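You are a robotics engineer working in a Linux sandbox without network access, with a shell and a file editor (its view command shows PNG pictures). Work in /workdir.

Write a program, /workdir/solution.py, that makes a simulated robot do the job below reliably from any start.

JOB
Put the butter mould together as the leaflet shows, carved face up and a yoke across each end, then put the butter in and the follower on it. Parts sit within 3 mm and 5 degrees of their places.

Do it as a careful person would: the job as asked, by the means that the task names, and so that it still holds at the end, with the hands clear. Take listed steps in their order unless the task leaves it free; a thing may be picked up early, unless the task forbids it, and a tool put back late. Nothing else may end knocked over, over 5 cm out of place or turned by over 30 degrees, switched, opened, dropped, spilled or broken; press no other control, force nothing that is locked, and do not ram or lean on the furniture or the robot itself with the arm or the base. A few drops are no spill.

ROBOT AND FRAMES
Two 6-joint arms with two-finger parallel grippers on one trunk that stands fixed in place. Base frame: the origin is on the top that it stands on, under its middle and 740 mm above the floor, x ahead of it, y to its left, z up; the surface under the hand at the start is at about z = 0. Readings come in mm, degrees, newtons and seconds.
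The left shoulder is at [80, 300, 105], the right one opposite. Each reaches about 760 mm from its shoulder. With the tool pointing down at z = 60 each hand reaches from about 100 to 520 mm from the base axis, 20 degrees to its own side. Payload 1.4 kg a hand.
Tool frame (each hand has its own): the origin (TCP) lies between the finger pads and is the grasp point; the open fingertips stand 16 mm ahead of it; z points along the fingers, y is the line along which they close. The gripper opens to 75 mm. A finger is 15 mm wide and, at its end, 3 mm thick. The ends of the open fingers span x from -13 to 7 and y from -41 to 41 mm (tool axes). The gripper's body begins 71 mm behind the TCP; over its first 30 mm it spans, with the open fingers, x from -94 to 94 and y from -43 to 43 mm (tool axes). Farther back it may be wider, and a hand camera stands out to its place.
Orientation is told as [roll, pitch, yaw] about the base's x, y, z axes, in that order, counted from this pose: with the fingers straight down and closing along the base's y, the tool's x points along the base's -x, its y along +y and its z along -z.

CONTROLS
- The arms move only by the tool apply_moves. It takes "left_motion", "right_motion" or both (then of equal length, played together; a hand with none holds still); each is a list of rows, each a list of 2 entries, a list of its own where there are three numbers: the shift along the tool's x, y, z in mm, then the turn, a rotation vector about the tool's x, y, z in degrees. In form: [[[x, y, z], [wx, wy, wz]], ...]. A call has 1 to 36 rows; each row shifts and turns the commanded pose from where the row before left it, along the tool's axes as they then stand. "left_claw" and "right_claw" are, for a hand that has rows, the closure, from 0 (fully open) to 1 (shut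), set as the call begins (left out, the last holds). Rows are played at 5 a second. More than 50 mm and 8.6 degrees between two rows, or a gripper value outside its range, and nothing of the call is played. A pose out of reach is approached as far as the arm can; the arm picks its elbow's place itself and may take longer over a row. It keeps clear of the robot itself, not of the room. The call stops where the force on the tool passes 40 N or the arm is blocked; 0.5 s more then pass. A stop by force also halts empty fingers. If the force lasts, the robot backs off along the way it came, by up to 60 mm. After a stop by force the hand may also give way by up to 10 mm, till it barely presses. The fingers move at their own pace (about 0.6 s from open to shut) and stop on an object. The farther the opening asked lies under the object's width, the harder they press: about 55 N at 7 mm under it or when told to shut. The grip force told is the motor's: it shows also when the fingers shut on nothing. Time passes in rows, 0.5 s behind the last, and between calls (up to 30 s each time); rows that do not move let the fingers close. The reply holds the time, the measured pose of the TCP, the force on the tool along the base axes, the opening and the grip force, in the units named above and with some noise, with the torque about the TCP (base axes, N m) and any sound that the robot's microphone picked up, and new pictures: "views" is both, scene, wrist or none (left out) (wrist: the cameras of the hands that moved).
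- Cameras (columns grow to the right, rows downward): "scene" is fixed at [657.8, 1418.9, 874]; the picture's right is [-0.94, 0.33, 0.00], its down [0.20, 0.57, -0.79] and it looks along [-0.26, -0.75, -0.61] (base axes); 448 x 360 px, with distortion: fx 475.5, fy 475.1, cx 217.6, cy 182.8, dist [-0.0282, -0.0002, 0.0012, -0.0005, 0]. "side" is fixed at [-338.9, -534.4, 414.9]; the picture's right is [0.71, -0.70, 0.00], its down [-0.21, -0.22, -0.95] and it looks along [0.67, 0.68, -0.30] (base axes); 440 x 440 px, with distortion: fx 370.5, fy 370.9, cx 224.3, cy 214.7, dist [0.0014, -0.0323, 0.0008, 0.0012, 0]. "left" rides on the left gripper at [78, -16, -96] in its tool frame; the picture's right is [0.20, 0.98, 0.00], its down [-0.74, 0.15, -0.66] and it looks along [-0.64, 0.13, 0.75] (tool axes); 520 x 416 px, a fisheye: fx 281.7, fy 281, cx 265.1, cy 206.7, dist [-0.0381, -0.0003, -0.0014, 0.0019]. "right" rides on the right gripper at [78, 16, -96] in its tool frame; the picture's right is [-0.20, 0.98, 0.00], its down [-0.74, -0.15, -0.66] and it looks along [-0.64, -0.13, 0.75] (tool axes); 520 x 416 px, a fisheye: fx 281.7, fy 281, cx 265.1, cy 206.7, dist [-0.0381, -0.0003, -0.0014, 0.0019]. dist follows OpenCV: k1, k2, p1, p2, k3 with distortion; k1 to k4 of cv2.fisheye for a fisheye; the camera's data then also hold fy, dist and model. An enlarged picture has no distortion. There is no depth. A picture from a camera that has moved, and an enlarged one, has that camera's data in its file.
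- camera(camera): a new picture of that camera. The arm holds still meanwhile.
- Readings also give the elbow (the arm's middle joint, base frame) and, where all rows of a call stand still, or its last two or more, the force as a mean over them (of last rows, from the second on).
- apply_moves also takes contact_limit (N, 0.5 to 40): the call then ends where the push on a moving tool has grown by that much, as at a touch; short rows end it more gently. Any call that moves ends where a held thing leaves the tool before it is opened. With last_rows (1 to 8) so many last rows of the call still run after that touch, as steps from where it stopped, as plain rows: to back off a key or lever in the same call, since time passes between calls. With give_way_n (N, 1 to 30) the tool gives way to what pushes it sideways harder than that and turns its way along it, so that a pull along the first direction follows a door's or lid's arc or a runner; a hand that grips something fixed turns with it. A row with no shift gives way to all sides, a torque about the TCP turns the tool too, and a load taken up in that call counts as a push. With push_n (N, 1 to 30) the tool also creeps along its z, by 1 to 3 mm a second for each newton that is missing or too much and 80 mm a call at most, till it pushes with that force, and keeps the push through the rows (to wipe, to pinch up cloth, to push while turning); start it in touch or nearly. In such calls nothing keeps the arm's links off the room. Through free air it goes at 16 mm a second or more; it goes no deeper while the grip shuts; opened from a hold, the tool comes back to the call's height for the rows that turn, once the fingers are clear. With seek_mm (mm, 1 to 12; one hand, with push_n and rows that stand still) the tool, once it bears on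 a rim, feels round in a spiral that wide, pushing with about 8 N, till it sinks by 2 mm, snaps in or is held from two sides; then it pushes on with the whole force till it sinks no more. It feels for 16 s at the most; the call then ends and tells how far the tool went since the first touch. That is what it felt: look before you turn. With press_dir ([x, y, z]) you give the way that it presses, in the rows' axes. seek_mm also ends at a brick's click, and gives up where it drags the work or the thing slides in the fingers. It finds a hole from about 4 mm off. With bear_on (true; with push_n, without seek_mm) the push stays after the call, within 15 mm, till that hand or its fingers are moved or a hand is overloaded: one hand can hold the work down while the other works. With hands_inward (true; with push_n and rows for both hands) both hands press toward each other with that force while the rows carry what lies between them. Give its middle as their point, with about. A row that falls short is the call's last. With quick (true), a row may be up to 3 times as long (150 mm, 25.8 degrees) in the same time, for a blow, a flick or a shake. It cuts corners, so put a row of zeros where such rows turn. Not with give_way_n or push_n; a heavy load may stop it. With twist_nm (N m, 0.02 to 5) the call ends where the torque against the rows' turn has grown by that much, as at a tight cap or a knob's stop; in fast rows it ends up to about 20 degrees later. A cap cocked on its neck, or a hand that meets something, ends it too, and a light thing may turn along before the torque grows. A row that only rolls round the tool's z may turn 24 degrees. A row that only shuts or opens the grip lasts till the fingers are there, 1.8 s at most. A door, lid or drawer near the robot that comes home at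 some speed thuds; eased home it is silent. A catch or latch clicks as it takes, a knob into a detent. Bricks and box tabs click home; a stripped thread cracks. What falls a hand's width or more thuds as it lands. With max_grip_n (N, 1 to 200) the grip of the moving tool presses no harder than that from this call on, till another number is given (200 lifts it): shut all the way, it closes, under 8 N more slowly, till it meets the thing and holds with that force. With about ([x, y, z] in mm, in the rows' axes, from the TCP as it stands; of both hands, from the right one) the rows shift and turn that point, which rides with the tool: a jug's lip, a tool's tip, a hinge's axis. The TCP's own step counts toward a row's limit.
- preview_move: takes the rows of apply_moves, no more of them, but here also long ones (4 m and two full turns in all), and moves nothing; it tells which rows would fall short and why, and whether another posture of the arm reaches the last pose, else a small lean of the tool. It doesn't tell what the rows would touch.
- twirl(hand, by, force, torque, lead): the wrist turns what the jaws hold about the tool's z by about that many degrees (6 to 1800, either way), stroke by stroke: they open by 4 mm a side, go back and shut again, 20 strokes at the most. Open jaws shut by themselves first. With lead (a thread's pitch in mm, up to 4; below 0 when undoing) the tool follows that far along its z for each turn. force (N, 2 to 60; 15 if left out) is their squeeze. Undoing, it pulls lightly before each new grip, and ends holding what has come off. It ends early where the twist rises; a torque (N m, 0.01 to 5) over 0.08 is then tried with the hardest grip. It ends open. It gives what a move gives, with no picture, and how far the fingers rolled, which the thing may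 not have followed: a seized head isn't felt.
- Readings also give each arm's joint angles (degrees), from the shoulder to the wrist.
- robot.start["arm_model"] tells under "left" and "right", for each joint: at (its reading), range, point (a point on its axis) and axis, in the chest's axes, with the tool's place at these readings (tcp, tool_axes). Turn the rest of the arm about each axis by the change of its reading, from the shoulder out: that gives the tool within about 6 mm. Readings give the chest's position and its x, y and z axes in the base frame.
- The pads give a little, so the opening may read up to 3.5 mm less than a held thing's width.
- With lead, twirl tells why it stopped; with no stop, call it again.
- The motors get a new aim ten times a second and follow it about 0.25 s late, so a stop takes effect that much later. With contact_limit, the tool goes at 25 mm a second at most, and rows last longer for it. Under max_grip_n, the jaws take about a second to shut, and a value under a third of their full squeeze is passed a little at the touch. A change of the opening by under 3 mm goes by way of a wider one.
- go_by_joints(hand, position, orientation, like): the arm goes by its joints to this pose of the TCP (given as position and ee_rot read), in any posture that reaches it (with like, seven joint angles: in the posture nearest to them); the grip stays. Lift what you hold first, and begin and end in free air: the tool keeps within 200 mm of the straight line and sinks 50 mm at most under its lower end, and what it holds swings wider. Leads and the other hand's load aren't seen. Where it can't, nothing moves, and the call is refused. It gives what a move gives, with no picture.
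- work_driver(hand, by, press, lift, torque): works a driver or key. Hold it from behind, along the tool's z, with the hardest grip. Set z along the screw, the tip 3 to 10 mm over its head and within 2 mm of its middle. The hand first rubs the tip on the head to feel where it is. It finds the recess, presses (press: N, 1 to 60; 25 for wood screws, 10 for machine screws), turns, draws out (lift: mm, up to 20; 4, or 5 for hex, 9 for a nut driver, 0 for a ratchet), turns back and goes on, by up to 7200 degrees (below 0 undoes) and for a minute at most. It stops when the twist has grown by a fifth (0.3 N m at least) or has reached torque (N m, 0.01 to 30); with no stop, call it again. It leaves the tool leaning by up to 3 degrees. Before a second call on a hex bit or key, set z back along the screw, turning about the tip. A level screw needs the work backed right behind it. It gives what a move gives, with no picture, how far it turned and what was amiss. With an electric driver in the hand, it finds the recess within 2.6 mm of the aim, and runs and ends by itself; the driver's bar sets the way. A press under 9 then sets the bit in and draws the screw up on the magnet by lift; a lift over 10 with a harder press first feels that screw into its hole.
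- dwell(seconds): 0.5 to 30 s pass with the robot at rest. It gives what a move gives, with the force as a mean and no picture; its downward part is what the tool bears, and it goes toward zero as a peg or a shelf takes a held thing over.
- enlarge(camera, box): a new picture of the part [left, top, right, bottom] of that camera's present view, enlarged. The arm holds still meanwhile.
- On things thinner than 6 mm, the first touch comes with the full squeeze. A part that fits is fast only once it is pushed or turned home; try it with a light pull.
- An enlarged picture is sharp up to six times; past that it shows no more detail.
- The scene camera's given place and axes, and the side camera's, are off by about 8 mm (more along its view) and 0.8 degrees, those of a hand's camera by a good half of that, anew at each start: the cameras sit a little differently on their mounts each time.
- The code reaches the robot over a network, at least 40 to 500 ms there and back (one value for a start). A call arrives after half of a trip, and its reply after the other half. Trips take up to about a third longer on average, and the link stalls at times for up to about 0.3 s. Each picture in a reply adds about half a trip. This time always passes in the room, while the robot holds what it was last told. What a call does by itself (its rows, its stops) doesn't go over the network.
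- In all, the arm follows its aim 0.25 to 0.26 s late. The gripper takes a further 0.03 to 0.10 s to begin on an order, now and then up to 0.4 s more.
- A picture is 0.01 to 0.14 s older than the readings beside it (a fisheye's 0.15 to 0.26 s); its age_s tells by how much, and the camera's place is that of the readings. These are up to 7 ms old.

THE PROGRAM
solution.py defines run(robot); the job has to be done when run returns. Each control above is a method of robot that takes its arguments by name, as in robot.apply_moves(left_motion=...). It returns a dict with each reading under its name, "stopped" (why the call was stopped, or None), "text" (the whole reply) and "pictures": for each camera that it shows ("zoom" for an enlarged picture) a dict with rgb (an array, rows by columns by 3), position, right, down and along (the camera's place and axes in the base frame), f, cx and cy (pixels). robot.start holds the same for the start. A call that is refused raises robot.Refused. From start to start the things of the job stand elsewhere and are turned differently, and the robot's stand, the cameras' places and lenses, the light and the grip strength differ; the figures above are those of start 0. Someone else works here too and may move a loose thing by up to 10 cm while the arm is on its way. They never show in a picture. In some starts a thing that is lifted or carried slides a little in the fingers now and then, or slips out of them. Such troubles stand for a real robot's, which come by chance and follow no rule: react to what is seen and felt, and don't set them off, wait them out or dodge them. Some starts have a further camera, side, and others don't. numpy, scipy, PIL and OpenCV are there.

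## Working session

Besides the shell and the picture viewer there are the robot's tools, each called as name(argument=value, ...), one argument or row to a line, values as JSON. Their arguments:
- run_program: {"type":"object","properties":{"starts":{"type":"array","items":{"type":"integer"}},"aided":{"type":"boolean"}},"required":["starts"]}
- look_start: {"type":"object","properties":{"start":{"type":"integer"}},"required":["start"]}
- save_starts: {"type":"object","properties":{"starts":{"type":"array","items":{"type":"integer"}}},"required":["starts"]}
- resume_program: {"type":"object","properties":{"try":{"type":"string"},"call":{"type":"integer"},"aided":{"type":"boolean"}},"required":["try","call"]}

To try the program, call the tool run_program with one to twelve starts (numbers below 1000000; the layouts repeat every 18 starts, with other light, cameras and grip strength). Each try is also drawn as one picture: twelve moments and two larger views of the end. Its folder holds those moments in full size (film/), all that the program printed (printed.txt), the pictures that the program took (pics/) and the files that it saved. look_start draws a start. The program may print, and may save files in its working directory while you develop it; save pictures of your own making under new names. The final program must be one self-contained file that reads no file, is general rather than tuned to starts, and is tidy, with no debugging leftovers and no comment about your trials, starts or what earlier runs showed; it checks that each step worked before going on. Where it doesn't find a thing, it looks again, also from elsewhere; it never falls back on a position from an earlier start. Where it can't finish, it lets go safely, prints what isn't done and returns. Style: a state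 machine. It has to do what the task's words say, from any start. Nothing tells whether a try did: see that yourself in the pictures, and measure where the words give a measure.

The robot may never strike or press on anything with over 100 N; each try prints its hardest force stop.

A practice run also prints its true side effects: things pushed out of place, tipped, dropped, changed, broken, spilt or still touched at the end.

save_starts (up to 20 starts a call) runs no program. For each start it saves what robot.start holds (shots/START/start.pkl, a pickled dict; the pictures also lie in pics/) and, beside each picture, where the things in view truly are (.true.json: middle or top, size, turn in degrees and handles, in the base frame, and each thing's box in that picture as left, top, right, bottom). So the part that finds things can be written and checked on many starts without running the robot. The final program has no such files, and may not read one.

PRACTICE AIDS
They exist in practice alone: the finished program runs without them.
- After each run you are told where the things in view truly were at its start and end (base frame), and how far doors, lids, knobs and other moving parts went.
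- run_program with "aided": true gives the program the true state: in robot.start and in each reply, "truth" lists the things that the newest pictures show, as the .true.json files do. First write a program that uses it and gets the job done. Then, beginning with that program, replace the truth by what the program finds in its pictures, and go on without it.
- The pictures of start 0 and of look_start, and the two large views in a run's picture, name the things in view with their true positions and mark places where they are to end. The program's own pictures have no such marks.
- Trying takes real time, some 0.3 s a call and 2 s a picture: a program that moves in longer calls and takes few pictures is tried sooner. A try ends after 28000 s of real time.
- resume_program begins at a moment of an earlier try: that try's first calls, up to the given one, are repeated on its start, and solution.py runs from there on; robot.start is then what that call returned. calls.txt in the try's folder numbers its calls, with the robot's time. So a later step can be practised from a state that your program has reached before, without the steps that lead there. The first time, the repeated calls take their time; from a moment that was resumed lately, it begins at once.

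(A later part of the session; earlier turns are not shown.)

```bash
cd /workdir; cat src/j_job.py
```

```text
# ---------------------------------------------------------------- setting a part into its seat

BITE = 3.5      # how far below the rim the leading corner is led, so that the part bears lightly on the rim
HALFWAY = 26    # the height at which an end board that has missed a dado shows it, and is not yet wedged


class Fitting:
    """Brings a held part into its seat. A corner goes in first and feels for the walls, and then the part is righted."""

    def __init__(self, scene, plan, attempt=0):
        self.scene, self.plan, self.arm, self.kind, grip = scene, plan, plan.arm, plan.part.kind, inverse(plan.part.local)
        for self.slant in (1, 0.6, 0.3):        # less tilt where the wrist cannot give it all
            rated = sorted(((self.arm.solve(raised(self.seat() @ self.kind.waiting(corner, self.slant) @ grip, 4))[1], corner)
                            for corner in self.kind.corners(plan.goal)), reverse=True)
            if rated[0][0] > 1:
                break
        self.corner = rated[attempt % max(sum(room > 2 for room, _ in rated), 1)][1]
        self.trim, self.target, self.rubbed = np.zeros(3), None, False

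    def seat(self):
        return self.scene.base.pose() @ self.plan.goal

    def aim(self, height, shifts=(0, 0), tilts=(0, 0), swivel=0):
        """The tool's pose with the leading corner so high above its seat and so far beyond its walls."""
        return self.seat() @ self.kind.entry(self.corner, height, shifts, np.multiply(self.slant, tilts), swivel) @ inverse(self.plan.part.local)

    def waiting(self):
        return self.seat() @ self.kind.waiting(self.corner, self.slant) @ inverse(self.plan.part.local)

    def height(self):
        return (inverse(self.seat()) @ self.plan.part.pose())[2, 3]

    def lead(self, wanted, pace, rounds=1):
        """Moves on from the last target. Where the soft joints leave the part behind, the target is set farther."""
        middle = apply(self.plan.part.local, self.kind.leads[1].level * Z)
        for _ in range(rounds):
            start, self.target = self.target, pose(self.trim) @ wanted
            self.arm.glide([self.target], pace, start)
            behind = (apply(wanted, middle) - apply(self.arm.tool.pose(), middle)) * (1, 1, 0)
            if np.linalg.norm(behind) < 0.9:
                return
            self.trim = np.clip(self.trim + 0.8 * behind, -6, 6)

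    def rub(self, radius):
        """Feels round in a spiral, bearing lightly on whatever holds the part up, so that it may drop in."""
        height, phases = self.height() - 2.5, np.linspace(0, 1, 25)
        self.trim, self.rubbed, start = np.zeros(3), True, self.target
        spiral = [self.aim(height, radius * np.sin(np.pi * phase) ** 0.5 * rot(Z * 6 * np.pi * phase)[:2, 0], swivel=np.sin(10 * np.pi * phase))
                  for phase in phases[:-1]]
        self.target = spiral[-1]
        self.arm.glide(spiral, 6, start)

    def held_up(self, level):
        excess = self.height() - max(level + 2.5, 1.3)
        return excess > 3.5 or excess > 0 and self.arm.bearing > 7

    def lower(self, height):
        """Goes straight down, warily at first, and gives up where the part stays held up."""
        start = self.height() - 4.5
        for level in np.linspace(start, height, 2 + int((start - height) / 10)) if start > height + 3 else [height]:
            self.trim /= 2
            self.lead(self.aim(level), 3)
            if self.held_up(level) and not self.rubbed:
                self.rub(5)
                self.lead(self.aim(level), 3)
            if self.held_up(level) and self.height() > 3:
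                raise Setback(f"the {self.kind.name} did not go in")

    def find_dados(self):
        """An edge of an end board that has missed its dado tips the side board outward. A swivel lets that fall back over it."""
        for swivel in (0, 3, 5):
            if swivel:
                self.arm.glide([self.aim(HALFWAY + 6, swivel=way * swivel) for way in (1, -1, 0)], 1.2)
                self.target = self.aim(HALFWAY + 6)
                self.lead(self.aim(HALFWAY), 2, 2)
            self.scene.belief.loosen(self.scene.base, NUDGED)
            self.scene.study(self.arm)
            if self.scene.splay(self.arm) < 3:
                return
        raise Setback("the end board has missed a dado and pushes the side boards apart")

    def run(self):
        along, across = self.kind.leads
        first, second = along.rim - BITE, across.rim - BITE
        tilted, rolled, push = (along.tilt, across.tilt), (0, across.tilt), along.push / 2 if first == second else 0
        self.lead(self.aim(first, (-along.back, -across.back), tilted), 3)
        self.lead(self.aim(first, (along.push, -across.back), tilted), 1.5, 3)
        self.lead(self.aim(first, (along.push, -across.back), rolled), 1.5)
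        self.lead(self.aim(second, (push, -across.back), rolled), 3)
        self.lead(self.aim(second, (push, across.push), rolled), 1.5, 4)
        self.lead(self.aim(second, (push, across.push)), 2.5, 3)
        self.lead(self.aim(second - 2, (push, across.push / 2)), 2.5)
        if self.kind is END:
            self.lower(HALFWAY)
            self.find_dados()
        self.lower(self.kind.drop or -2.5)


# ---------------------------------------------------------------- the job

PATIENCE = 14   # setbacks in a row after which the job is given up


State = Enum("State", "SEARCH CHOOSE CALIBRATE APPROACH DRAG GRIP OFFER RECEIVE CARRY INSERT SET_DOWN RELEASE TAMP INSPECT "
                      "RECOVER EXAMINE FINISH DONE")


class Job:
    """Each state is a method that does one step, checks it and names the next state."""

    def __init__(self, robot):
        self.robot, self.scene = robot, Scene(robot)
        self.planner = Planner(self.scene)
        self.lookout = Lookout(self.scene, self.planner)
        self.arm, self.plan, self.onward = self.scene.arms[0], None, None
        self.looks = 0          # in the present search
        self.attempts = 0       # with the present grip
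        self.setbacks = 0       # since a part last went into its place
        for arm in self.scene.arms:
            self.scene.study(arm)

    def run(self):
        state = State.SEARCH
        for _ in range(900):
            try:
                state = getattr(self, state.name.lower())()
            except (Setback, self.robot.Refused) as trouble:
                print(f"{state.name.lower()}: {trouble}")
                self.setbacks += 1
                state = State.DONE if state is State.FINISH else State.RECOVER if self.setbacks < PATIENCE + 4 else State.FINISH
            if state is State.DONE:
                return
        self.finish()

    # ------------------------------------------------------------ helpers

    def go(self, arm, joints, **options):
        way = self.planner.way(arm, joints, arm.load(), theirs=self.scene.other(arm).joints)
        if way is None:
            raise Setback(f"there is no clear way for the {arm.hand} arm")
        arm.travel(way, **options)

    def park(self, arm):
        if np.abs(arm.joints - arm.rest).max() > 5:
            self.go(arm, arm.rest)

    def use(self, arm):
        self.arm = arm
        self.park(self.scene.other(arm))

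    def look_around(self, arms, *focus):
        view = self.lookout.next_view(arms, self.arm)
        if view is None:
            return []
        self.use(view[0])
        self.arm.travel(view[1], opening=None if self.arm.held else NARROW, look=True)
        return self.scene.study(self.arm, *focus)

    def waiting_parts(self):
        """The parts of the kind that the leaflet has next."""
        for kind in LEAFLET_ORDER:
            parts = [thing for thing in self.scene.things if thing.kind is kind and thing.seat is None]
            if parts:
                return parts
        return []

    def missing(self, thing, fallen_at=None):
        """Starts a search for a thing that is not where it was, or for the holder that has gone with it."""
        if fallen_at is None and isinstance(thing.parent, Thing):
            thing, fallen_at = (thing.parent, None) if thing.parent.lost else (thing, thing.pose()[:3, 3])
        self.scene.lose(thing, fallen_at)
        self.lookout.suspect(thing.pose()[:3, 3])
        self.looks = 0
        return State.SEARCH

    def needed(self):
        """The lost things that the job cannot do without."""
        return [thing for thing in self.scene.things if thing.lost and (not thing.kind.rack or self.scene.riders(thing))]

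    def resume(self):
        """Goes on, by way of a search if a thing has got lost meanwhile."""
        for thing in self.needed():
            if thing.local is not None:
                return self.missing(thing)
        self.lookout.begin()
        return State.SEARCH

    def check_hold(self):
        """Looks how the part sits in the hand, and gives all that was seen."""
        arm, part, before = self.arm, self.arm.held, self.arm.held.local
        seen = self.scene.study(arm)
        if not arm.clasps(self.plan.width) or part not in seen:
            raise Setback(f"the {part.kind.name} is not in the hand as it should be")
        if np.linalg.norm(apply(part.local - before, part.shape.corners), axis=1).max() > 6:
            raise Setback(f"the {part.kind.name} has slid in the hand")
        return seen

    def sits(self, part):
        """Whether the part is in a seat. If so, it is booked there."""
        for seat, goal in self.scene.free_seats(part.kind):
            if self.scene.misfit(part, goal) < part.kind.slack:
                self.scene.belief.place(part, self.scene.base, goal, FLAT_ON_TOP)
                part.seat, part.fallen, self.setbacks = seat, False, 0
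                return True
        return False

    # ------------------------------------------------------------ states

    def search(self):
        scene, needed = self.scene, self.needed()
        if not any(thing.lost for thing in scene.things) or self.looks >= (24 if needed else 3):
            return State.CARRY if self.plan and self.plan.arm.held else State.CHOOSE
        vanished = [part for thing in needed if thing.local is not None for part in [thing, *scene.riders(thing)] if part.kind.seats]
        if self.looks == 9 and vanished and not scene.base.lost and not scene.strays():
            return self.missing(vanished[0], vanished[0].pose()[:3, 3])
        self.looks += 1
        self.look_around([self.arm] if self.arm.held and self.looks < 6 else scene.arms)
        for part in scene.strays():
            if len(scene.snapshots) >= 3 and not scene.find_fallen(part) and len(scene.snapshots) > 9:
                self.looks = 24
        return State.SEARCH

    def choose(self):
        self.plan, self.attempts, parts = None, 0, self.waiting_parts()
        if not parts or self.setbacks >= PATIENCE:
            return State.FINISH
        for stray in self.scene.strays():
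            self.setbacks += PATIENCE // 3
            return self.missing(stray)
        name, parts = parts[0].kind.name, [part for part in parts if self.scene.known(part)]
        if not parts or self.scene.base.lost:
            self.looks, self.setbacks = 0, self.setbacks + PATIENCE // 3
            self.lookout.begin()
            raise Setback(f"the {'base' if parts else name} has not been found")
        fallen = [part for part in parts if part.fallen]
        if any(map(self.sits, fallen)):
            return State.CHOOSE
        self.plan = next(filter(None, map(self.planner.tamping, fallen)), None)
        if self.plan:
            return State.TAMP
        self.plan = (self.planner.choose(fallen) or self.planner.choose([part for part in parts if not part.fallen])
                     or next(filter(None, map(self.planner.drag, fallen)), None))
        if self.plan is None:
            self.lookout.suspect(parts[0].pose()[:3, 3])
            self.look_around(self.scene.arms)
            raise Setback(f"there is no way to take the {name} to its place")
        return State.CALIBRATE

    def calibrate(self):
        """An arm whose camera has seen little is not known well enough to grip. It takes a look at the base first."""
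        self.lookout.suspect(self.scene.base.pose()[:3, 3])
        for arm in [self.scene.other(self.plan.arm)] * self.plan.righting + [self.plan.arm]:
            for _ in range(3):
                if arm.landmarks < 2:
                    self.look_around([arm])
        return State.APPROACH

    def approach(self):
        plan, scene = self.plan, self.scene
        arm, part, before = plan.arm, plan.part, plan.part.pose()
        self.use(arm)
        above = self.planner.aloft(arm, arm.solve(before @ plan.grip)[0], hand_points(WIDEST))
        self.go(arm, above, opening=plan.opening, look=True)
        scene.study(arm)
        for thing in (part, scene.base):
            if not scene.known(thing):
                return self.missing(thing)
        if np.linalg.norm(part.pose()[:3, 3] - before[:3, 3]) > 20:
            return State.CHOOSE
        if not plan.width:
            return State.DRAG
        if not plan.righting:
            self.plan = self.planner.best(part, part.pose(), [(plan.seat, plan.goal)], [arm])
        return State.GRIP if self.plan else State.CHOOSE

    def drag(self):
        """Presses lightly on the part and draws it along. Where it has got to is then looked at anew."""
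        arm, plan = self.arm, self.plan
        first, last = plan.part.pose() @ plan.grip, plan.goal @ plan.grip
        arm.travel([arm.solve(raised(first, 20))[0]], 25)
        arm.settle(raised(first, 12))
        arm.glide([raised(first, -4), raised(last, -4), raised(last, 25)], 5)
        self.setbacks += 2
        return self.missing(plan.part, plan.goal[:3, 3])

    def grip(self):
        """Comes down along the faces that the pads are to take, with a last look on the way."""
        arm, plan, scene = self.arm, self.plan, self.scene
        part, before = plan.part, plan.part.pose()
        across = (before @ plan.grip)[:3, 1]
        up = unit(Z - across[2] * across)
        lift = (apply(before, part.shape.corners) @ up).max() + 8 - (apply(before @ plan.grip, finger_points(plan.width)) @ up).min()
        arm.travel([arm.solve(pose(lift * up) @ before @ plan.grip)[0]], 25, opening=plan.opening, look=True)
        if part.parent:
            scene.belief.loosen(part, spread([2, 0, 0], [1, 0, 0]))
        if part not in scene.study(arm, part):
            return self.missing(part)
        if np.linalg.norm(part.pose()[:3, 3] - before[:3, 3]) > 10:
            return State.CHOOSE
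        taking = part.pose() @ plan.grip
        if part.fallen or plan.opening < plan.width + 14:
            arm.settle(pose((lift - 3) * up) @ taking)
        arm.glide([pose((lift - 3) * up) @ taking, taking], 7)
        arm.grip(0, part.kind.squeeze)
        if not arm.clasps(plan.width):
            raise Setback(f"the fingers did not close on the {part.kind.name}")
        if part.parent:
            scene.belief.loosen(part.parent, NUDGED)
        scene.attach(part, arm.tool, GRIPPED)
        arm.held = part
        arm.glide([raised(arm.tool.pose(), 24)], 7)
        return State.CARRY

    def offer(self):
        """Holds the part out to the other hand."""
        giver, part = self.arm, self.plan.part
        giver.travel([self.planner.aloft(giver, giver.joints, giver.load())], look=True)
        self.check_hold()
        self.onward = self.planner.handover(giver, self.plan.width)
        if self.onward is None:
            return State.SET_DOWN
        self.go(giver, giver.solve(self.onward.goal @ inverse(part.local))[0], pace=30)
        self.scene.belief.loosen(giver.linkage, np.diag(JOINT_DOUBT ** 2) / 4)
        giver.landmarks = 0
        return State.RECEIVE

    def receive(self):
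        """The other hand takes the part, and only then the first lets go."""
        giver, plan, scene = self.arm, self.onward, self.scene
        taker, part = plan.arm, plan.part
        self.go(taker, taker.solve(backed(part.pose() @ plan.grip, 70))[0], opening=plan.opening, look=True)
        scene.study(taker, part)
        taker.glide([backed(part.pose() @ plan.grip, 42)], look=True)
        if part not in scene.study(taker, part):
            raise Setback(f"the {taker.hand} hand does not see the {part.kind.name} where it is held out")
        taker.settle(backed(part.pose() @ plan.grip, 36))
        taker.glide([part.pose() @ plan.grip], 5)
        taker.grip(0, part.kind.squeeze)
        if not taker.clasps(plan.width):
            raise Setback(f"the {taker.hand} hand did not close on the {part.kind.name}")
        scene.attach(part, taker.tool, GRIPPED + spread(1.3, 2))
        giver.held, taker.held, width = None, part, self.plan.width
        plan.seat, plan.goal = self.scene.free_seats(part.kind)[0]
        self.arm, self.plan, self.onward, self.attempts = taker, plan, None, 0
        giver.grip(min(width + 14, WIDEST))
        giver.glide([backed(giver.tool.pose(), 35)], 6)
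        return State.CARRY

    def carry(self):
        arm, part, scene = self.plan.arm, self.plan.part, self.scene
        self.use(arm)
        if self.attempts > 4 or self.setbacks >= PATIENCE or scene.base.lost:
            return State.SET_DOWN
        if self.plan.seat is None:
            return State.OFFER if self.plan.righting else State.SET_DOWN
        plan = (self.planner.best(part, None, [(self.plan.seat, self.plan.goal)], [arm])
                or self.planner.best(part, None, self.scene.free_seats(part.kind), [arm]))
        if plan is None:
            return State.SET_DOWN
        self.plan, before = plan, Fitting(scene, plan, self.attempts).waiting()
        self.go(arm, self.planner.aloft(arm, arm.solve(before)[0], arm.load()), look=True)
        if scene.base not in self.check_hold():
            return self.missing(scene.base)
        if np.linalg.norm(Fitting(scene, plan, self.attempts).waiting()[:3, 3] - before[:3, 3]) > 30:
            return State.CARRY
        return State.INSERT

    def insert(self):
        """Fits the part into its seat, and looks whether it is there before the hand lets go."""
        arm, part, scene = self.arm, self.plan.part, self.scene
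        fitting = Fitting(scene, self.plan, self.attempts)
        arm.travel([arm.solve(raised(fitting.waiting(), 4))[0]], 25, look=True)
        if scene.base not in self.check_hold():
            raise Setback("the base is not where it was")
        arm.settle(fitting.waiting())
        fitting.run()
        scene.belief.loosen(scene.base, NUDGED)
        scene.belief.loosen(part, arm.sliding() / 25)
        arm.glide([arm.tool.pose()], look=True)
        scene.study(arm)
        if self.attempts < 3 and (part.missed or scene.misfit(part, raised(self.plan.goal, part.kind.drop)) > part.kind.slack + 1.2):
            raise Setback(f"the {part.kind.name} is not in its seat yet")
        return State.RELEASE

    def set_down(self):
        """Lays the part on a free spot or, where that fails again and again, lowers it right where it is."""
        arm, plan, part = self.arm, self.plan, self.plan.part
        if self.attempts > 6 or self.setbacks > PATIENCE + 1:
            plan.seat, plan.goal = None, raised(part.pose(), -lowest(part.shape, part.pose()[None])[0])
        else:
            if plan.seat is not None or plan.goal is None or self.attempts:
                self.planner.failures.append(plan)
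                way_out = self.planner.to_table(arm, not plan.righting)
                if way_out is None:
                    raise Setback(f"there is no free spot for the {part.kind.name}")
                plan.seat, plan.goal = None, way_out.goal
            self.go(arm, arm.solve(raised(plan.goal, 20) @ inverse(part.local))[0], look=True)
            self.scene.study(arm)
        with suppress(Setback):
            arm.glide([raised(plan.goal, -2) @ inverse(part.local)], 4, contact_limit=15)
        arm.glide([arm.tool.pose()])
        return State.RELEASE

    def release(self):
        arm, plan, part, scene = self.arm, self.plan, self.plan.part, self.scene
        tips = apply(arm.tool.pose(), finger_points(arm.opening))[:, 2].min()
        top = apply(part.pose(), part.shape.corners)[:, 2].max()
        arm.held, part.fallen = None, tilt_of(part.pose()) > 5 or part.pose()[2, 3] > 6
        if plan.seat is None:
            scene.attach(part, None, spread([2, 2, 1], [0.5, 0.5, 2]))
        else:
            scene.belief.place(part, scene.base, plan.goal, LET_GO)
        arm.grip(plan.width + (5 if part.kind is YOKE else 14))
        arm.glide([raised(arm.tool.pose(), top - tips + 8)], 7)
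        if plan.seat is None:
            return self.missing(part, part.pose()[:3, 3]) if part.fallen else State.CHOOSE
        self.plan = self.planner.tamping(part) or plan
        return State.INSPECT if self.plan is plan else State.TAMP

    def tamp(self):
        """The butter falls the last of its way and may catch on the walls, so the shut fingertips follow it down."""
        arm, plan, scene = self.plan.arm, self.plan, self.scene
        self.use(arm)
        self.go(arm, arm.solve(raised(scene.base.pose() @ plan.goal @ plan.grip, 40))[0], opening=0, look=True)
        scene.study(arm)
        down = scene.base.pose() @ plan.goal @ plan.grip
        with suppress(Setback):
            arm.glide([raised(down, 30), down, down], 5, contact_limit=20)
        arm.glide([raised(down, 30)])
        scene.belief.place(plan.part, scene.base, plan.goal, LET_GO)
        return State.INSPECT

    def inspect(self):
        """Looks from two sides whether the part sits, and afresh from elsewhere if it does not seem to."""
        arm, part, scene = self.arm, self.plan.part, self.scene
        arm.travel([self.planner.aloft(arm, arm.solve(raised(arm.tool.pose(), 15))[0], arm.load())], opening=WIDEST, look=True)
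        views = [part in scene.study(arm, part)]
        self.lookout.focus(part)
        for look in range(4):
            if look == 2:
                scene.belief.place(part, scene.base, self.plan.goal, LET_GO)
                views = []
            views.append(part in self.look_around(scene.arms, part))
            if sum(views) > 1 and self.sits(part):
                return self.resume()
        self.setbacks += 1
        print(f"inspect: the {part.kind.name} does not sit in its place")
        if not any(views):
            return self.missing(part, part.pose()[:3, 3])
        scene.attach(part, None, spread(1.5, 1.5))
        return self.resume()

    def recover(self):
        """Gets the hands clear after a setback, and goes on with what is still held."""
        arm, other, plan = self.arm, self.scene.other(self.arm), self.plan
        self.attempts += 1
        if self.onward:
            self.planner.failures.append(self.onward)
            self.onward = None
        if np.linalg.norm(other.tool.pose()[:3, 3] - arm.tool.pose()[:3, 3]) < 110:
            other.grip(min(other.opening + 14, WIDEST))
            other.glide([backed(other.tool.pose(), 35)], 6)
        if arm.held and arm.clasps(plan.width):
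            self.scene.belief.loosen(self.scene.base, NUDGED)
            with suppress(Setback):
                arm.travel(self.planner.ascent(arm, arm.joints, arm.load() + 30 * Z), 10)
            return State.EXAMINE if self.attempts < 5 and self.setbacks < PATIENCE else State.CARRY
        part, place, arm.held = arm.held, arm.moment_ago(), None
        if part:
            self.missing(part, place)
        elif plan:
            self.planner.failures.append(plan)
        self.plan = None
        arm.grip(min(arm.opening + 20, WIDEST))
        arm.travel([self.planner.aloft(arm, arm.joints, arm.load())], 15)
        return State.SEARCH

    def examine(self):
        """A hand's own camera sees a part edge-on, so the other one looks from the side how it now sits between the pads."""
        arm, other, part = self.arm, self.scene.other(self.arm), self.arm.held
        self.use(arm)
        middle = flat(300, 0.15 * arm.kinematics.foot[1], 100, 0) @ pose(rotation=DOWN)
        self.go(arm, self.planner.aloft(arm, arm.solve(middle)[0], arm.load() + 30 * Z))
        self.lookout.focus(part, arm.tool.pose()[:3, 1])
        for _ in range(2):
            view = self.lookout.next_view([other], other, arm.joints)
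            if view:
                other.travel(view[1], opening=NARROW, look=True)
                if self.scene.examine(other):
                    break
        self.use(arm)
        return self.resume()

    def finish(self):
        left = [thing.kind.name for thing in self.scene.things if thing.kind.seats and thing.seat is None]
        print("Not in place: " + ", ".join(left) if left else "The mould is together, with the butter and the follower in it.")
        for arm in self.scene.arms:
            if arm.held:
                with suppress(Setback):
                    arm.glide([raised(arm.tool.pose(), -lowest(arm.held.shape, arm.held.pose()[None])[0])], 4, contact_limit=15)
                arm.held = None
                arm.grip(min(arm.opening + 14, WIDEST))
            self.park(arm)
        return State.DONE


def run(robot):
    Job(robot).run()
```

```bash
cd /workdir; cat src/h_plan.py src/i_search.py
```

```text
# ---------------------------------------------------------------- planning

CRUISE = 108        # hand and load travel above this height, over all that stands on the table
MAST = np.array([20, 0, 500])
DETOUR = 14         # the cost of setting a part down on the way to take it anew


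def gap_to_post(top, radius, points):
    return np.linalg.norm(np.column_stack([points[:, :2] - top[:2], np.maximum(points[:, 2] - top[2], 0)]), axis=1).min() - radius


def backed(tool, distance):
    return tool @ pose(-distance * Z)


def downward(count, lean):
    """Random orientations of a tool that points down, leaning by about so many degrees."""
    return rot(RANDOM.normal(0, lean * DEG, (count, 3)) * (1, 1, 0)) @ rot(np.outer(RANDOM.uniform(-np.pi, np.pi, count), Z)) @ DOWN


def lying_on(shape, face):
    """The shape on the table with this side of its box down and its middle over the origin."""
    T = pose(rotation=Rotation.align_vectors([-Z], [face])[0].as_matrix())
    return pose(-apply(T, shape.middle) * (1, 1, 0) - lowest(shape, T[None]) * Z) @ T


@dataclass
class Plan:
    arm: Arm
    part: Thing
    grip: np.ndarray        # the tool in the part's axes
    width: float            # between the pads; zero where the shut fingers only press on the part
    cost: float
    seat: int = None        # None where the part does not go to a seat yet
    goal: np.ndarray = None     # the part on the base, or else on the table or in the air
    opening: float = WIDEST     # of the fingers on their way to it
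    righting: bool = False      # the grip serves only to hand the part to the other arm


class Planner:
    """Finds grips and ways that keep clear of the things, the leaflet and the robot's stand."""

    def __init__(self, scene):
        self.scene = scene
        self.failures = []      # plans that have not worked
        self.answers = {}       # what the robot has told about poses close to its body

    def stand_gap(self, points):
        return min(gap_to_post(MAST, 45, points),
                   *(gap_to_post(arm.kinematics.foot + 25 * Z, 58, points) for arm in self.scene.arms))

    def body_gap(self, arm, joints, load):
        """A cautious guess of the room between the stand and the arm with its load, given in the tool's axes."""
        return min(self.stand_gap(apply(arm.tool_at(joints), load)), gap_to_post(MAST, 75, arm.limbs(joints)))

    def mutual_gap(self, arm, joints, load, theirs):
        """The room between the arm with its load and the other one at their joints."""
        other = self.scene.other(arm)
        points, limbs, their_limbs = apply(arm.tool_at(joints), load), arm.limbs(joints), other.limbs(theirs)
        solids = hand_solids(other.opening, other.tool_at(theirs))
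        solids += [(other.held.shape, other.tool_at(theirs) @ other.held.local)] if other.held else []
        return min(gap_to(solids, points), gap_to(solids, limbs) - 40, cdist(points[::5], their_limbs).min() - 45,
                   cdist(limbs, their_limbs).min() - 90)

    def crowding(self, arm, T, opening, solids, least):
        """A cost of the hand standing at this pose; infinite where it has less than the least room."""
        hand = hand_points(opening)
        points = apply(T, hand)
        gap = min(gap_to(solids, points), points[:, 2].min() + 3.5, self.scene.table.gap(points),
                  self.stand_gap(apply(T, finger_points(opening))))
        tight = 15 - self.body_gap(arm, arm.solve(T)[0], hand)
        if gap < least or tight > 55:
            return np.inf
        key = arm, T.round(1).tobytes()
        if tight > -35 and key not in self.answers:
            self.answers[key] = arm.cramp(T)
        return max(least + 4 - gap, 0) / 2 + max(tight, 0) / 20 + self.answers.get(key, 0)

    def reaching(self, plan, start, solids):
        """A cost of reaching for the part that lies at the start. Sets the plan's opening: narrower where there is no room."""
        for spare, cost in ((26, 0), (12, 3)):
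            plan.opening = min(plan.width + spare, WIDEST)
            cost += self.crowding(plan.arm, start @ plan.grip, plan.opening, solids, 3)
            if cost < np.inf and gap_to([(plan.part.shape, inverse(plan.grip))], hand_points(plan.opening)) > 1:
                return cost + 3 * (plan.opening < plan.width + 6)
        return np.inf

    def regret(self, arm, part, grips):
        """A cost of the grips that are like those that have failed."""
        return sum(3 * (np.abs(grips - failed.grip)[:, :3, :3].max((1, 2)) < 0.2)
                   for failed in self.failures if failed.arm is arm and failed.part is part)

    @staticmethod
    def ascent(arm, joints, load):
        """Postures from this one straight up to where the arm can travel. The fingers lean outward where they have to."""
        postures = [joints]
        for _ in range(40):
            T = arm.tool_at(joints)
            missing = CRUISE + 6 - apply(T, load)[:, 2].min()
            if missing < 0.5:
                break
            higher, room = arm.solve(raised(T, min(missing, 10)))
            if room < 4:
                higher, room = arm.solve(pose(T[:3, 3], rot(-3 * DEG * arm.kinematics.chain(joints)[2][1]) @ T[:3, :3]))
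            joints = higher if room > min(arm.solve(T)[1], 4) - 0.1 else joints - (0, 1.5, 0, 0, 0, 0)
            postures.append(joints)
        return postures

    def aloft(self, arm, joints, load):
        return self.ascent(arm, joints, load)[-1]

    def way(self, arm, goal, load, start=None, theirs=None):
        """Joint waypoints up, across and down to the goal, past the other arm at their joints; None if there is no clear way."""
        ends = np.array([self.aloft(arm, joints, load) for joints in (arm.joints if start is None else start, goal)])

        def gaps(joints):
            T = arm.tool_at(joints)
            points = apply(T, load)
            return np.array([points[:, 2].min() - CRUISE + 10, 5 * arm.solve(T)[1], self.scene.table.gap(points),
                             50 if theirs is None else self.mutual_gap(arm, joints, load, theirs) - 4, self.body_gap(arm, joints, load)])

        least = np.minimum(6, np.minimum(*map(gaps, ends)) - 2)
        hubs = hub(ends)
        detours = [[], *[[ends.mean(0) + share * (hubs - ends).mean(0)] for share in (0.3, 0.6, 1)], (ends + hubs) / 2, hubs,
                   *[[arm.solve(backed(arm.tool_at(ends[0]), back))[0]] for back in (40, 80)]]
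        tight = []
        for detour in detours:
            path = [ends[0], *detour, ends[1]]
            spare = np.min([gaps(joints) for a, b in zip(path, path[1:])
                            for joints in np.linspace(a, b, 3 + int(np.abs(b - a).max() / 8))[1:]], axis=0) - least
            if spare.min() > 0:
                return [*path, goal]
            if spare[:-1].min() > -4 and spare[-1] > -30:
                tight.append((spare[-1], [*path, goal]))
        return max(tight, key=lambda entry: entry[0])[1] if tight else None

    @staticmethod
    def grips(kind):
        """Tool poses in the part's axes, leaning about the line along which the fingers close, and their costs."""
        choices = list(itertools.product(kind.holds, kind.headings, range(-56, 57, 7)))
        poses = [flat(x, 0, z, heading) @ turn(Y, lean) @ pose(rotation=DOWN) @ pose((0, 0, -PAD)) for (x, z), heading, lean in choices]
        return np.array(poses), np.array([(lean / 22) ** 2 + (x / 26) ** 2 + abs(np.sin(heading * DEG)) / 2
                                          for (x, _), heading, lean in choices])

    @staticmethod
    def spare_grips(kind):
        """Tool poses in the part's axes that come from any side, their widths and their costs."""
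        grips = []
        for axis, width, places in kind.spare_holds:
            for place, across, angle in itertools.product(places, (axis, -axis), range(0, 360, 10)):
                along, offset = rot(axis * angle * DEG) @ np.roll(axis, 1), place - kind.shape.middle
                T = pose(place - PAD * along, np.column_stack([np.cross(across, along), across, along]))
                grips.append((T, width, offset @ offset / 45 ** 2 - 0.15 * np.clip(offset @ along, -5, 5)))
        return map(np.array, zip(*grips))

    @staticmethod
    def strain(arm, tools, height, lenient=False):
        """A cost of going from these poses up by the height; infinite beyond the arm's reach."""
        room = np.minimum(arm.solve(tools)[1], arm.solve(raised(tools, height))[1])
        return np.where(room > (-1 if lenient else 1.5), (np.maximum(14 - room, 0) / 5) ** 2, np.inf)

    def best(self, part, start, goals, arms):
        """The cheapest plan that takes the part to one of the (seat, goal) pairs, if any. Without a start it is in the hand."""
        kind, held = part.kind, start is None
        grips, costs = (inverse(part.local)[None], np.zeros(1)) if held else self.grips(kind)
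        others, options = self.scene.solids(without=[part]), []
        for arm in arms:
            taking = costs if held else costs + self.strain(arm, start @ grips, 32) + self.regret(arm, part, grips)
            for seat, goal in goals:
                end = goal if seat is None else raised(self.scene.base.pose() @ goal, kind.drop)
                total = taking + self.strain(arm, end @ grips, 32 if seat is None else kind.leads[0].rim - kind.drop + HOVER, held)
                if seat is not None:
                    entries = [self.scene.base.pose() @ goal @ kind.waiting(corner) for corner in kind.corners(goal)]
                    total += 5 * np.all([self.strain(arm, entry @ grips, 4) == np.inf for entry in entries], axis=0)
                options += [(Plan(arm, part, grips[i], kind.width, total[i], seat, goal), end) for i in np.flatnonzero(total < np.inf)]
        best, least = None, np.inf
        for plan, end in sorted(options, key=lambda option: option[0].cost)[:200]:
            if plan.cost < least:
                plan.cost += self.crowding(plan.arm, end @ plan.grip, kind.width, others, -1.5 if held else 0.8)
            if plan.cost < least and not held:
                plan.cost += self.reaching(plan, start, others)
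            if plan.cost < least:
                best, least = plan, plan.cost
        return best

    def free_spots(self, part):
        """Poses on the bare table for the part, the nearest to its way to the mould first."""
        scene = self.scene
        others, middle = scene.solids(without=[part]), (part.pose()[:2, 3] + scene.base.pose()[:2, 3]) / 2
        spots = [flat(*place, 0, RANDOM.uniform(0, 360)) for place in RANDOM.uniform((150, -450), (440, 600), (400, 2))]
        spots.sort(key=lambda spot: np.linalg.norm(spot[:2, 3] - middle))
        return (spot for spot in spots if self.stand_gap(spot[None, :3, 3]) > 130 and scene.table.bare(spot[:3, 3], 45)
                and gap_to(others, apply(spot, part.shape.points[::4])) > 28)

    def to_table(self, arm, upright):
        """A plan that sets down what the arm holds: upright or on the side that faces away from the hand, else as it hangs."""
        part, along = arm.held, arm.held.local[2, :3]
        for face in (-Z if upright else nearest_axis(along), along):
            goals = (spot @ lying_on(part.shape, face) for spot in itertools.islice(self.free_spots(part), 60))
            plans = list(itertools.islice(filter(None, (self.best(part, None, [(None, goal)], [arm]) for goal in goals)), 3))
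            if plans:
                return min(plans, key=lambda plan: plan.cost)
        return None

    def by_way_of_table(self, part):
        """A plan that sets the part down on a free spot from which it can be taken to a seat."""
        options = []
        for spot in itertools.islice(self.free_spots(part), 30 if tilt_of(part.pose()) < 55 else 0):
            onward = self.best(part, spot, self.scene.free_seats(part.kind), self.scene.arms)
            plan = onward and self.best(part, part.pose(), [(None, spot)], self.scene.arms)
            if plan:
                plan.cost += onward.cost + DETOUR
                options.append(plan)
            if len(options) == 4:
                break
        return min(options, key=lambda plan: plan.cost, default=None)

    def takings(self, taker, part, grip, width):
        """Plans by which the taker closes on the part clear of a hand that holds it with this grip."""
        kind, opening = part.kind, min(part.kind.width + 26, WIDEST)
        grips, costs = self.grips(kind)
        seated = [self.strain(taker, self.scene.base.pose() @ goal @ grips, kind.leads[0].rim) for _, goal in self.scene.free_seats(kind)]
        costs = costs + np.min(seated, axis=0).clip(0, DETOUR / 3) + self.regret(taker, part, grips)
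        giving = [solid for back in (0, 35) for solid in hand_solids(min(width + 14, WIDEST), backed(grip, back))]
        coming, plans = np.vstack([hand_points(opening)[::2] - back * Z for back in (0, 30, 70)]), []
        for i in np.argsort(costs)[:120]:
            gap = gap_to(giving, apply(grips[i], coming))
            if gap > 8:
                plans.append(Plan(taker, part, grips[i], kind.width, costs[i] + (max(28 - gap, 0) / 7) ** 2, opening=opening))
        return sorted(plans, key=lambda plan: plan.cost)[:6]

    def meetings(self, giver, part, grip, width):
        """Plans for the other arm to take the part out of this grip, the cheapest first. The goal is where they meet."""
        taker, options, count = self.scene.other(giver), [], 3000
        load = np.vstack([hand_points(width), apply(inverse(grip), part.shape.corners)])
        outline = load[ConvexHull(load).vertices]
        for plan in self.takings(taker, part, grip, width):
            theirs = poses_from(downward(count, 29), np.zeros(3), RANDOM.uniform((220, -170, 160), (420, 170, 330), (count, 3)))
            ours = theirs @ inverse(plan.grip) @ grip
            room = np.min([arm.solve(backed(tools, back))[1] for arm, tools, far in ((giver, ours, 35), (taker, theirs, 70))
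                           for back in (0, far)], axis=0)
            low = (ours[:, 2, :3] @ outline.T + ours[:, 2, 3:]).min(1)
            costs = plan.cost + (np.maximum(16 - room, 0) / 5) ** 2 + 6 * (1 + theirs[:, 2, 2]) + theirs[:, 2, 3] / 100
            costs[(room < 6) | (low < CRUISE + 10)] = np.inf
            options += [(replace(plan, cost=costs[i], goal=ours[i] @ inverse(grip)), ours[i], theirs[i])
                        for i in np.argsort(costs)[:12] if costs[i] < np.inf]
        for plan, ours, theirs in sorted(options, key=lambda option: option[0].cost):
            postures = ((giver, ours, load), (taker, backed(theirs, 70), hand_points(plan.opening)))
            if all(min(self.body_gap(arm, arm.solve(T)[0], points), self.scene.table.gap(apply(T, points))) > 10 for arm, T, points in postures) \
                    and self.mutual_gap(taker, taker.solve(theirs)[0], BODY_POINTS, giver.solve(ours)[0]) > 8:
                yield plan

    def handover(self, giver, width):
        """The other arm's plan for taking what this one holds, with clear ways there and back."""
        grip = inverse(giver.held.local)
        for plan in itertools.islice(self.meetings(giver, giver.held, grip, width), 15):
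            ours, withdrawn = (giver.solve(backed(plan.goal @ grip, back))[0] for back in (0, 35))
            theirs, waiting = (plan.arm.solve(backed(plan.goal @ plan.grip, back))[0] for back in (0, 70))
            if (self.way(giver, ours, giver.load(), theirs=plan.arm.joints) and self.way(plan.arm, waiting, hand_points(plan.opening), theirs=ours)
                    and self.way(giver, giver.rest, hand_points(WIDEST), withdrawn, theirs)):
                return plan
        return None

    def righting(self, part, start):
        """A plan that picks up a part however it lies at the start, to hand it over or at least to lay it on a free spot."""
        grips, widths, costs = self.spare_grips(part.kind)
        others, options, plans = self.scene.solids(without=[part]), [], []
        slant = np.arccos(np.clip(-(start @ grips)[:, 2, 2], -1, 1)) / DEG
        fit = (slant < 62) & ((start @ grips)[:, 2] @ (0, 0, TIP, 1) > 0)
        for arm in self.scene.arms:
            total = 2 * DETOUR + costs + (slant / 25) ** 2 + self.strain(arm, start @ grips, 32) + self.regret(arm, part, grips)
            options += [Plan(arm, part, grips[i], widths[i], total[i], righting=True) for i in np.flatnonzero((total < np.inf) & fit)]
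        for plan in sorted(options, key=lambda plan: plan.cost)[:600]:
            if len(plans) < 8 and all(other.arm is not plan.arm or np.abs(to_twist(inverse(other.grip) @ plan.grip) * (1, 1, 1, 30, 30, 30)).max() > 12
                                      for other in plans):
                plan.cost += self.reaching(plan, start, others)
                if plan.cost < np.inf:
                    onward = next(self.meetings(plan.arm, part, plan.grip, plan.width), None)
                    plan.cost += min(onward.cost, 2 * DETOUR) if onward else 2 * DETOUR
                    plans.append(plan)
        return min(plans, key=lambda plan: plan.cost, default=None)

    def pressing(self, part, spot, start, end):
        """A plan that sets the shut fingertips on a spot over the part at the start, with room to follow it to the end."""
        others, tools = self.scene.solids(without=[part]), poses_from(downward(600, 17), TIP * Z, spot - TIP * Z)
        moved, options = end @ inverse(start) @ tools, []
        for arm in self.scene.arms:
            costs = (self.strain(arm, tools, 40) + self.strain(arm, moved, 32) + 20 * (1 + tools[:, 2, 2])
                     + np.abs(arm.solve(tools)[0] - arm.joints).max(1) / 30)
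            options += [Plan(arm, part, inverse(start) @ tool, 0, cost, goal=end, opening=0) for tool, cost in zip(tools, costs)]
        return next((plan for plan in sorted(options, key=lambda plan: plan.cost)[:40]
                     if plan.cost + sum(self.crowding(plan.arm, T @ plan.grip, 0, others, 3) for T in (start, end)) < np.inf), None)

    def tamping(self, part):
        """A plan that follows a part down into its seat, if it is one that falls the last of the way and lies over it."""
        seat, goal = min(self.scene.free_seats(part.kind), key=lambda entry: self.scene.misfit(part, entry[1]))
        end = self.scene.base.pose() @ goal
        if not part.kind.drop or np.linalg.norm(apply(part.pose() - end, part.shape.middle)[:2]) > 15:
            return None
        plan = self.pressing(part, apply(end, (part.shape.high[2] + 2) * Z), end, end)
        return plan and replace(plan, seat=seat, goal=goal)

    def drag(self, part):
        """A plan that draws a part which the fingers cannot get round to a spot with more room, nearer to an arm."""
        shape, start, others, ends = part.shape, part.pose(), self.scene.solids(without=[part]), []
        points, middle = apply(start, shape.hull_points), apply(start, inner_points(shape).mean(0))
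        relief, least = Relief(others, middle), np.clip(gap_to(others, points + 3 * Z), -1, 2) - 2
        for angle, length in itertools.product(range(0, 360, 20), (30, 60, 100)):
            shift = rot(Z * angle * DEG) @ X * length
            end = relief.tumble(shape, (pose(shift) @ start)[None])[0]
            outline = apply(end, shape.hull_points)
            if (min(gap_to(others, points + 3 * Z + share * shift) for share in np.linspace(0, 1, length // 3)) > least
                    and min(self.scene.table.gap(outline) + 10, self.stand_gap(outline) - 20) > 0):
                away = min(np.linalg.norm((middle + shift - arm.kinematics.foot)[:2]) for arm in self.scene.arms)
                ends.append((abs(away - 330) / 12 + length / 15 - min(gap_to(others, outline + 6 * Z), 25), end))
        top = middle + (200 - shape.hit(apply(inverse(start), middle + 200 * Z), -start[2:3, :3])[0]) * Z
        fallback = None
        for _, end in sorted(ends, key=lambda entry: entry[0])[:12]:
            plan = self.pressing(part, top, start, pose(apply(end - start, shape.middle)) @ start)
            if plan and self.righting(part, end):
                return plan
            fallback = fallback or plan
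        return fallback

    def choose(self, parts):
        """The plan to follow next for one or two parts of a kind, with an eye to the one that is left."""
        plans = [self.best(part, part.pose(), list(goals), self.scene.arms)
                 for part in parts for _, goals in itertools.groupby(self.scene.free_seats(part.kind), lambda goal: goal[0])]
        plans = [plan for plan in plans if plan]

        def outlook(plan):
            rest = [other.cost for other in plans if other.part is not plan.part and other.seat != plan.seat]
            return 1.01 * plan.cost + min(rest + [2 * DETOUR])

        plan = min(plans, key=outlook, default=None)
        if plan is None or plan.cost > 1.5 * DETOUR:
            plans = [plan, *map(self.by_way_of_table, parts)]
            plans += [self.righting(part, part.pose()) for part in parts if part.fallen and not any(plans)]
            plan = min(filter(None, plans), key=lambda plan: plan.cost, default=None)
        return plan


# ---------------------------------------------------------------- searching

NARROW = 8      # the opening at which the fingers hide least


class Lookout:
    """Picks the viewpoints that show most of the places where a lost thing may be."""

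    def __init__(self, scene, planner):
        self.scene, self.planner = scene, planner
        self.cells = box(np.arange(20, 600, 40), np.arange(-660, 900, 40), (15,))
        distance = np.min([np.linalg.norm(self.cells[:, :2] - arm.kinematics.foot[:2], axis=1) for arm in scene.arms], axis=0)
        self.likely = ((distance > 90) * np.interp(distance, (520, 680), (1, 0)) * np.interp(self.cells[:, 0], (20, 140), (0.3, 1))
                       * np.interp(self.cells[:, 1], (-560, -400), (0.3, 1)))
        self.begin()

    def _start(self, spots, interest, fading=0.5, facing=Z):
        self.spots, self.interest, self.fading, self.facing, self.eyes = spots, interest, fading, facing, []

    def begin(self):
        self._start(self.cells, self.likely.copy(), 0.85)

    def suspect(self, place):
        """Starts afresh, around the place where a thing was last."""
        self._start(self.cells, 0.05 * self.likely + np.exp(-0.5 * (np.linalg.norm(self.cells[:, :2] - place[:2], axis=1) / 80) ** 2))

    def focus(self, part, facing=Z):
        """Starts afresh, with the corners of a part that is to be seen well from this direction."""
        corners = apply(part.pose(), box(*zip(part.shape.low, part.shape.high)))
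        self._start(np.vstack([self.cells, corners]), np.r_[0.001 * self.likely, np.ones(8)], facing=facing)

    def _viewpoints(self, arm, count=9000):
        foot, hand = arm.kinematics.foot, arm.load() if arm.held else hand_points(NARROW)
        bearing, radius = RANDOM.uniform(-100, 100, count) * DEG, RANDOM.uniform(200, 480, count)
        tools = np.tile(np.eye(4), (count, 1, 1))
        tools[:, :3, 3] = np.column_stack([foot[0] + radius * np.cos(bearing), foot[1] + radius * np.sin(bearing), RANDOM.uniform(130, 330, count)])
        tools[:, :3, :3] = downward(count, 26)
        joints, room = arm.solve(tools)
        x, y, z = (tools[:, :3] @ np.pad(hand[ConvexHull(hand).vertices], ((0, 0), (0, 1)), constant_values=1).T).transpose(1, 0, 2)
        good = ((room > 6) & (z.min(1) > CRUISE + 15) & ((x - 0.3 * z).max(1) < Tabletop.BACK - 40) & ((y * np.sign(foot[1])).min(1) > -120)
                & (np.hypot(x - foot[0], y - foot[1]).min(1) > 110) & (np.hypot(x - MAST[0], y - MAST[1]).min(1) > 130))
        return joints[good], tools[good] @ arm.camera.local

    def _sight(self, arm, cameras):
        """How well each camera would show a thing on each spot, from 0 to 1."""
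        points = (self.spots - cameras[:, None, :3, 3]) @ cameras[:, :3, :3]
        distance = np.linalg.norm(points, axis=2)
        margin = lookup(arm.clear_view(NARROW), arm.lens.project(points)) * distance / arm.lens.focal[0]
        steepness = (np.abs((cameras[:, None, :3, 3] - self.spots) @ self.facing) + 15) / distance
        return np.minimum(margin / 70, 1) ** 2 * np.interp(distance, (250, 450, 600), (1, 0.75, 0)) * np.interp(steepness, (0.5, 0.7), (0, 1))

    def next_view(self, arms, active, theirs=None):
        """An arm and its way to a viewpoint, past the other one at their joints; None if there is none."""
        options = []
        self.eyes.append(active.camera.pose()[:2, 3])
        for arm in arms:
            joints, cameras = self._viewpoints(arm)
            sight = self._sight(arm, cameras)
            worth = sight @ self.interest / (1 + np.abs(joints - arm.joints).max(1) / 250) * (1 if arm is active else 0.5)
            for eye in self.eyes:
                worth *= np.clip(np.linalg.norm(cameras[:, :2, 3] - eye, axis=1) / 150, 0.2, 1)
            options += [(worth[i], arm, joints[i], sight[i]) for i in np.argsort(-worth)[:40]]
        for _, arm, joints, sight in sorted(options, key=lambda option: -option[0]):
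            clear = theirs is None or self.planner.mutual_gap(arm, joints, arm.load(), theirs) > 35
            way = clear and self.planner.way(arm, joints, arm.load(), theirs=theirs)
            if way:
                self.interest *= 1 - self.fading * sight
                return arm, way
        return None
```

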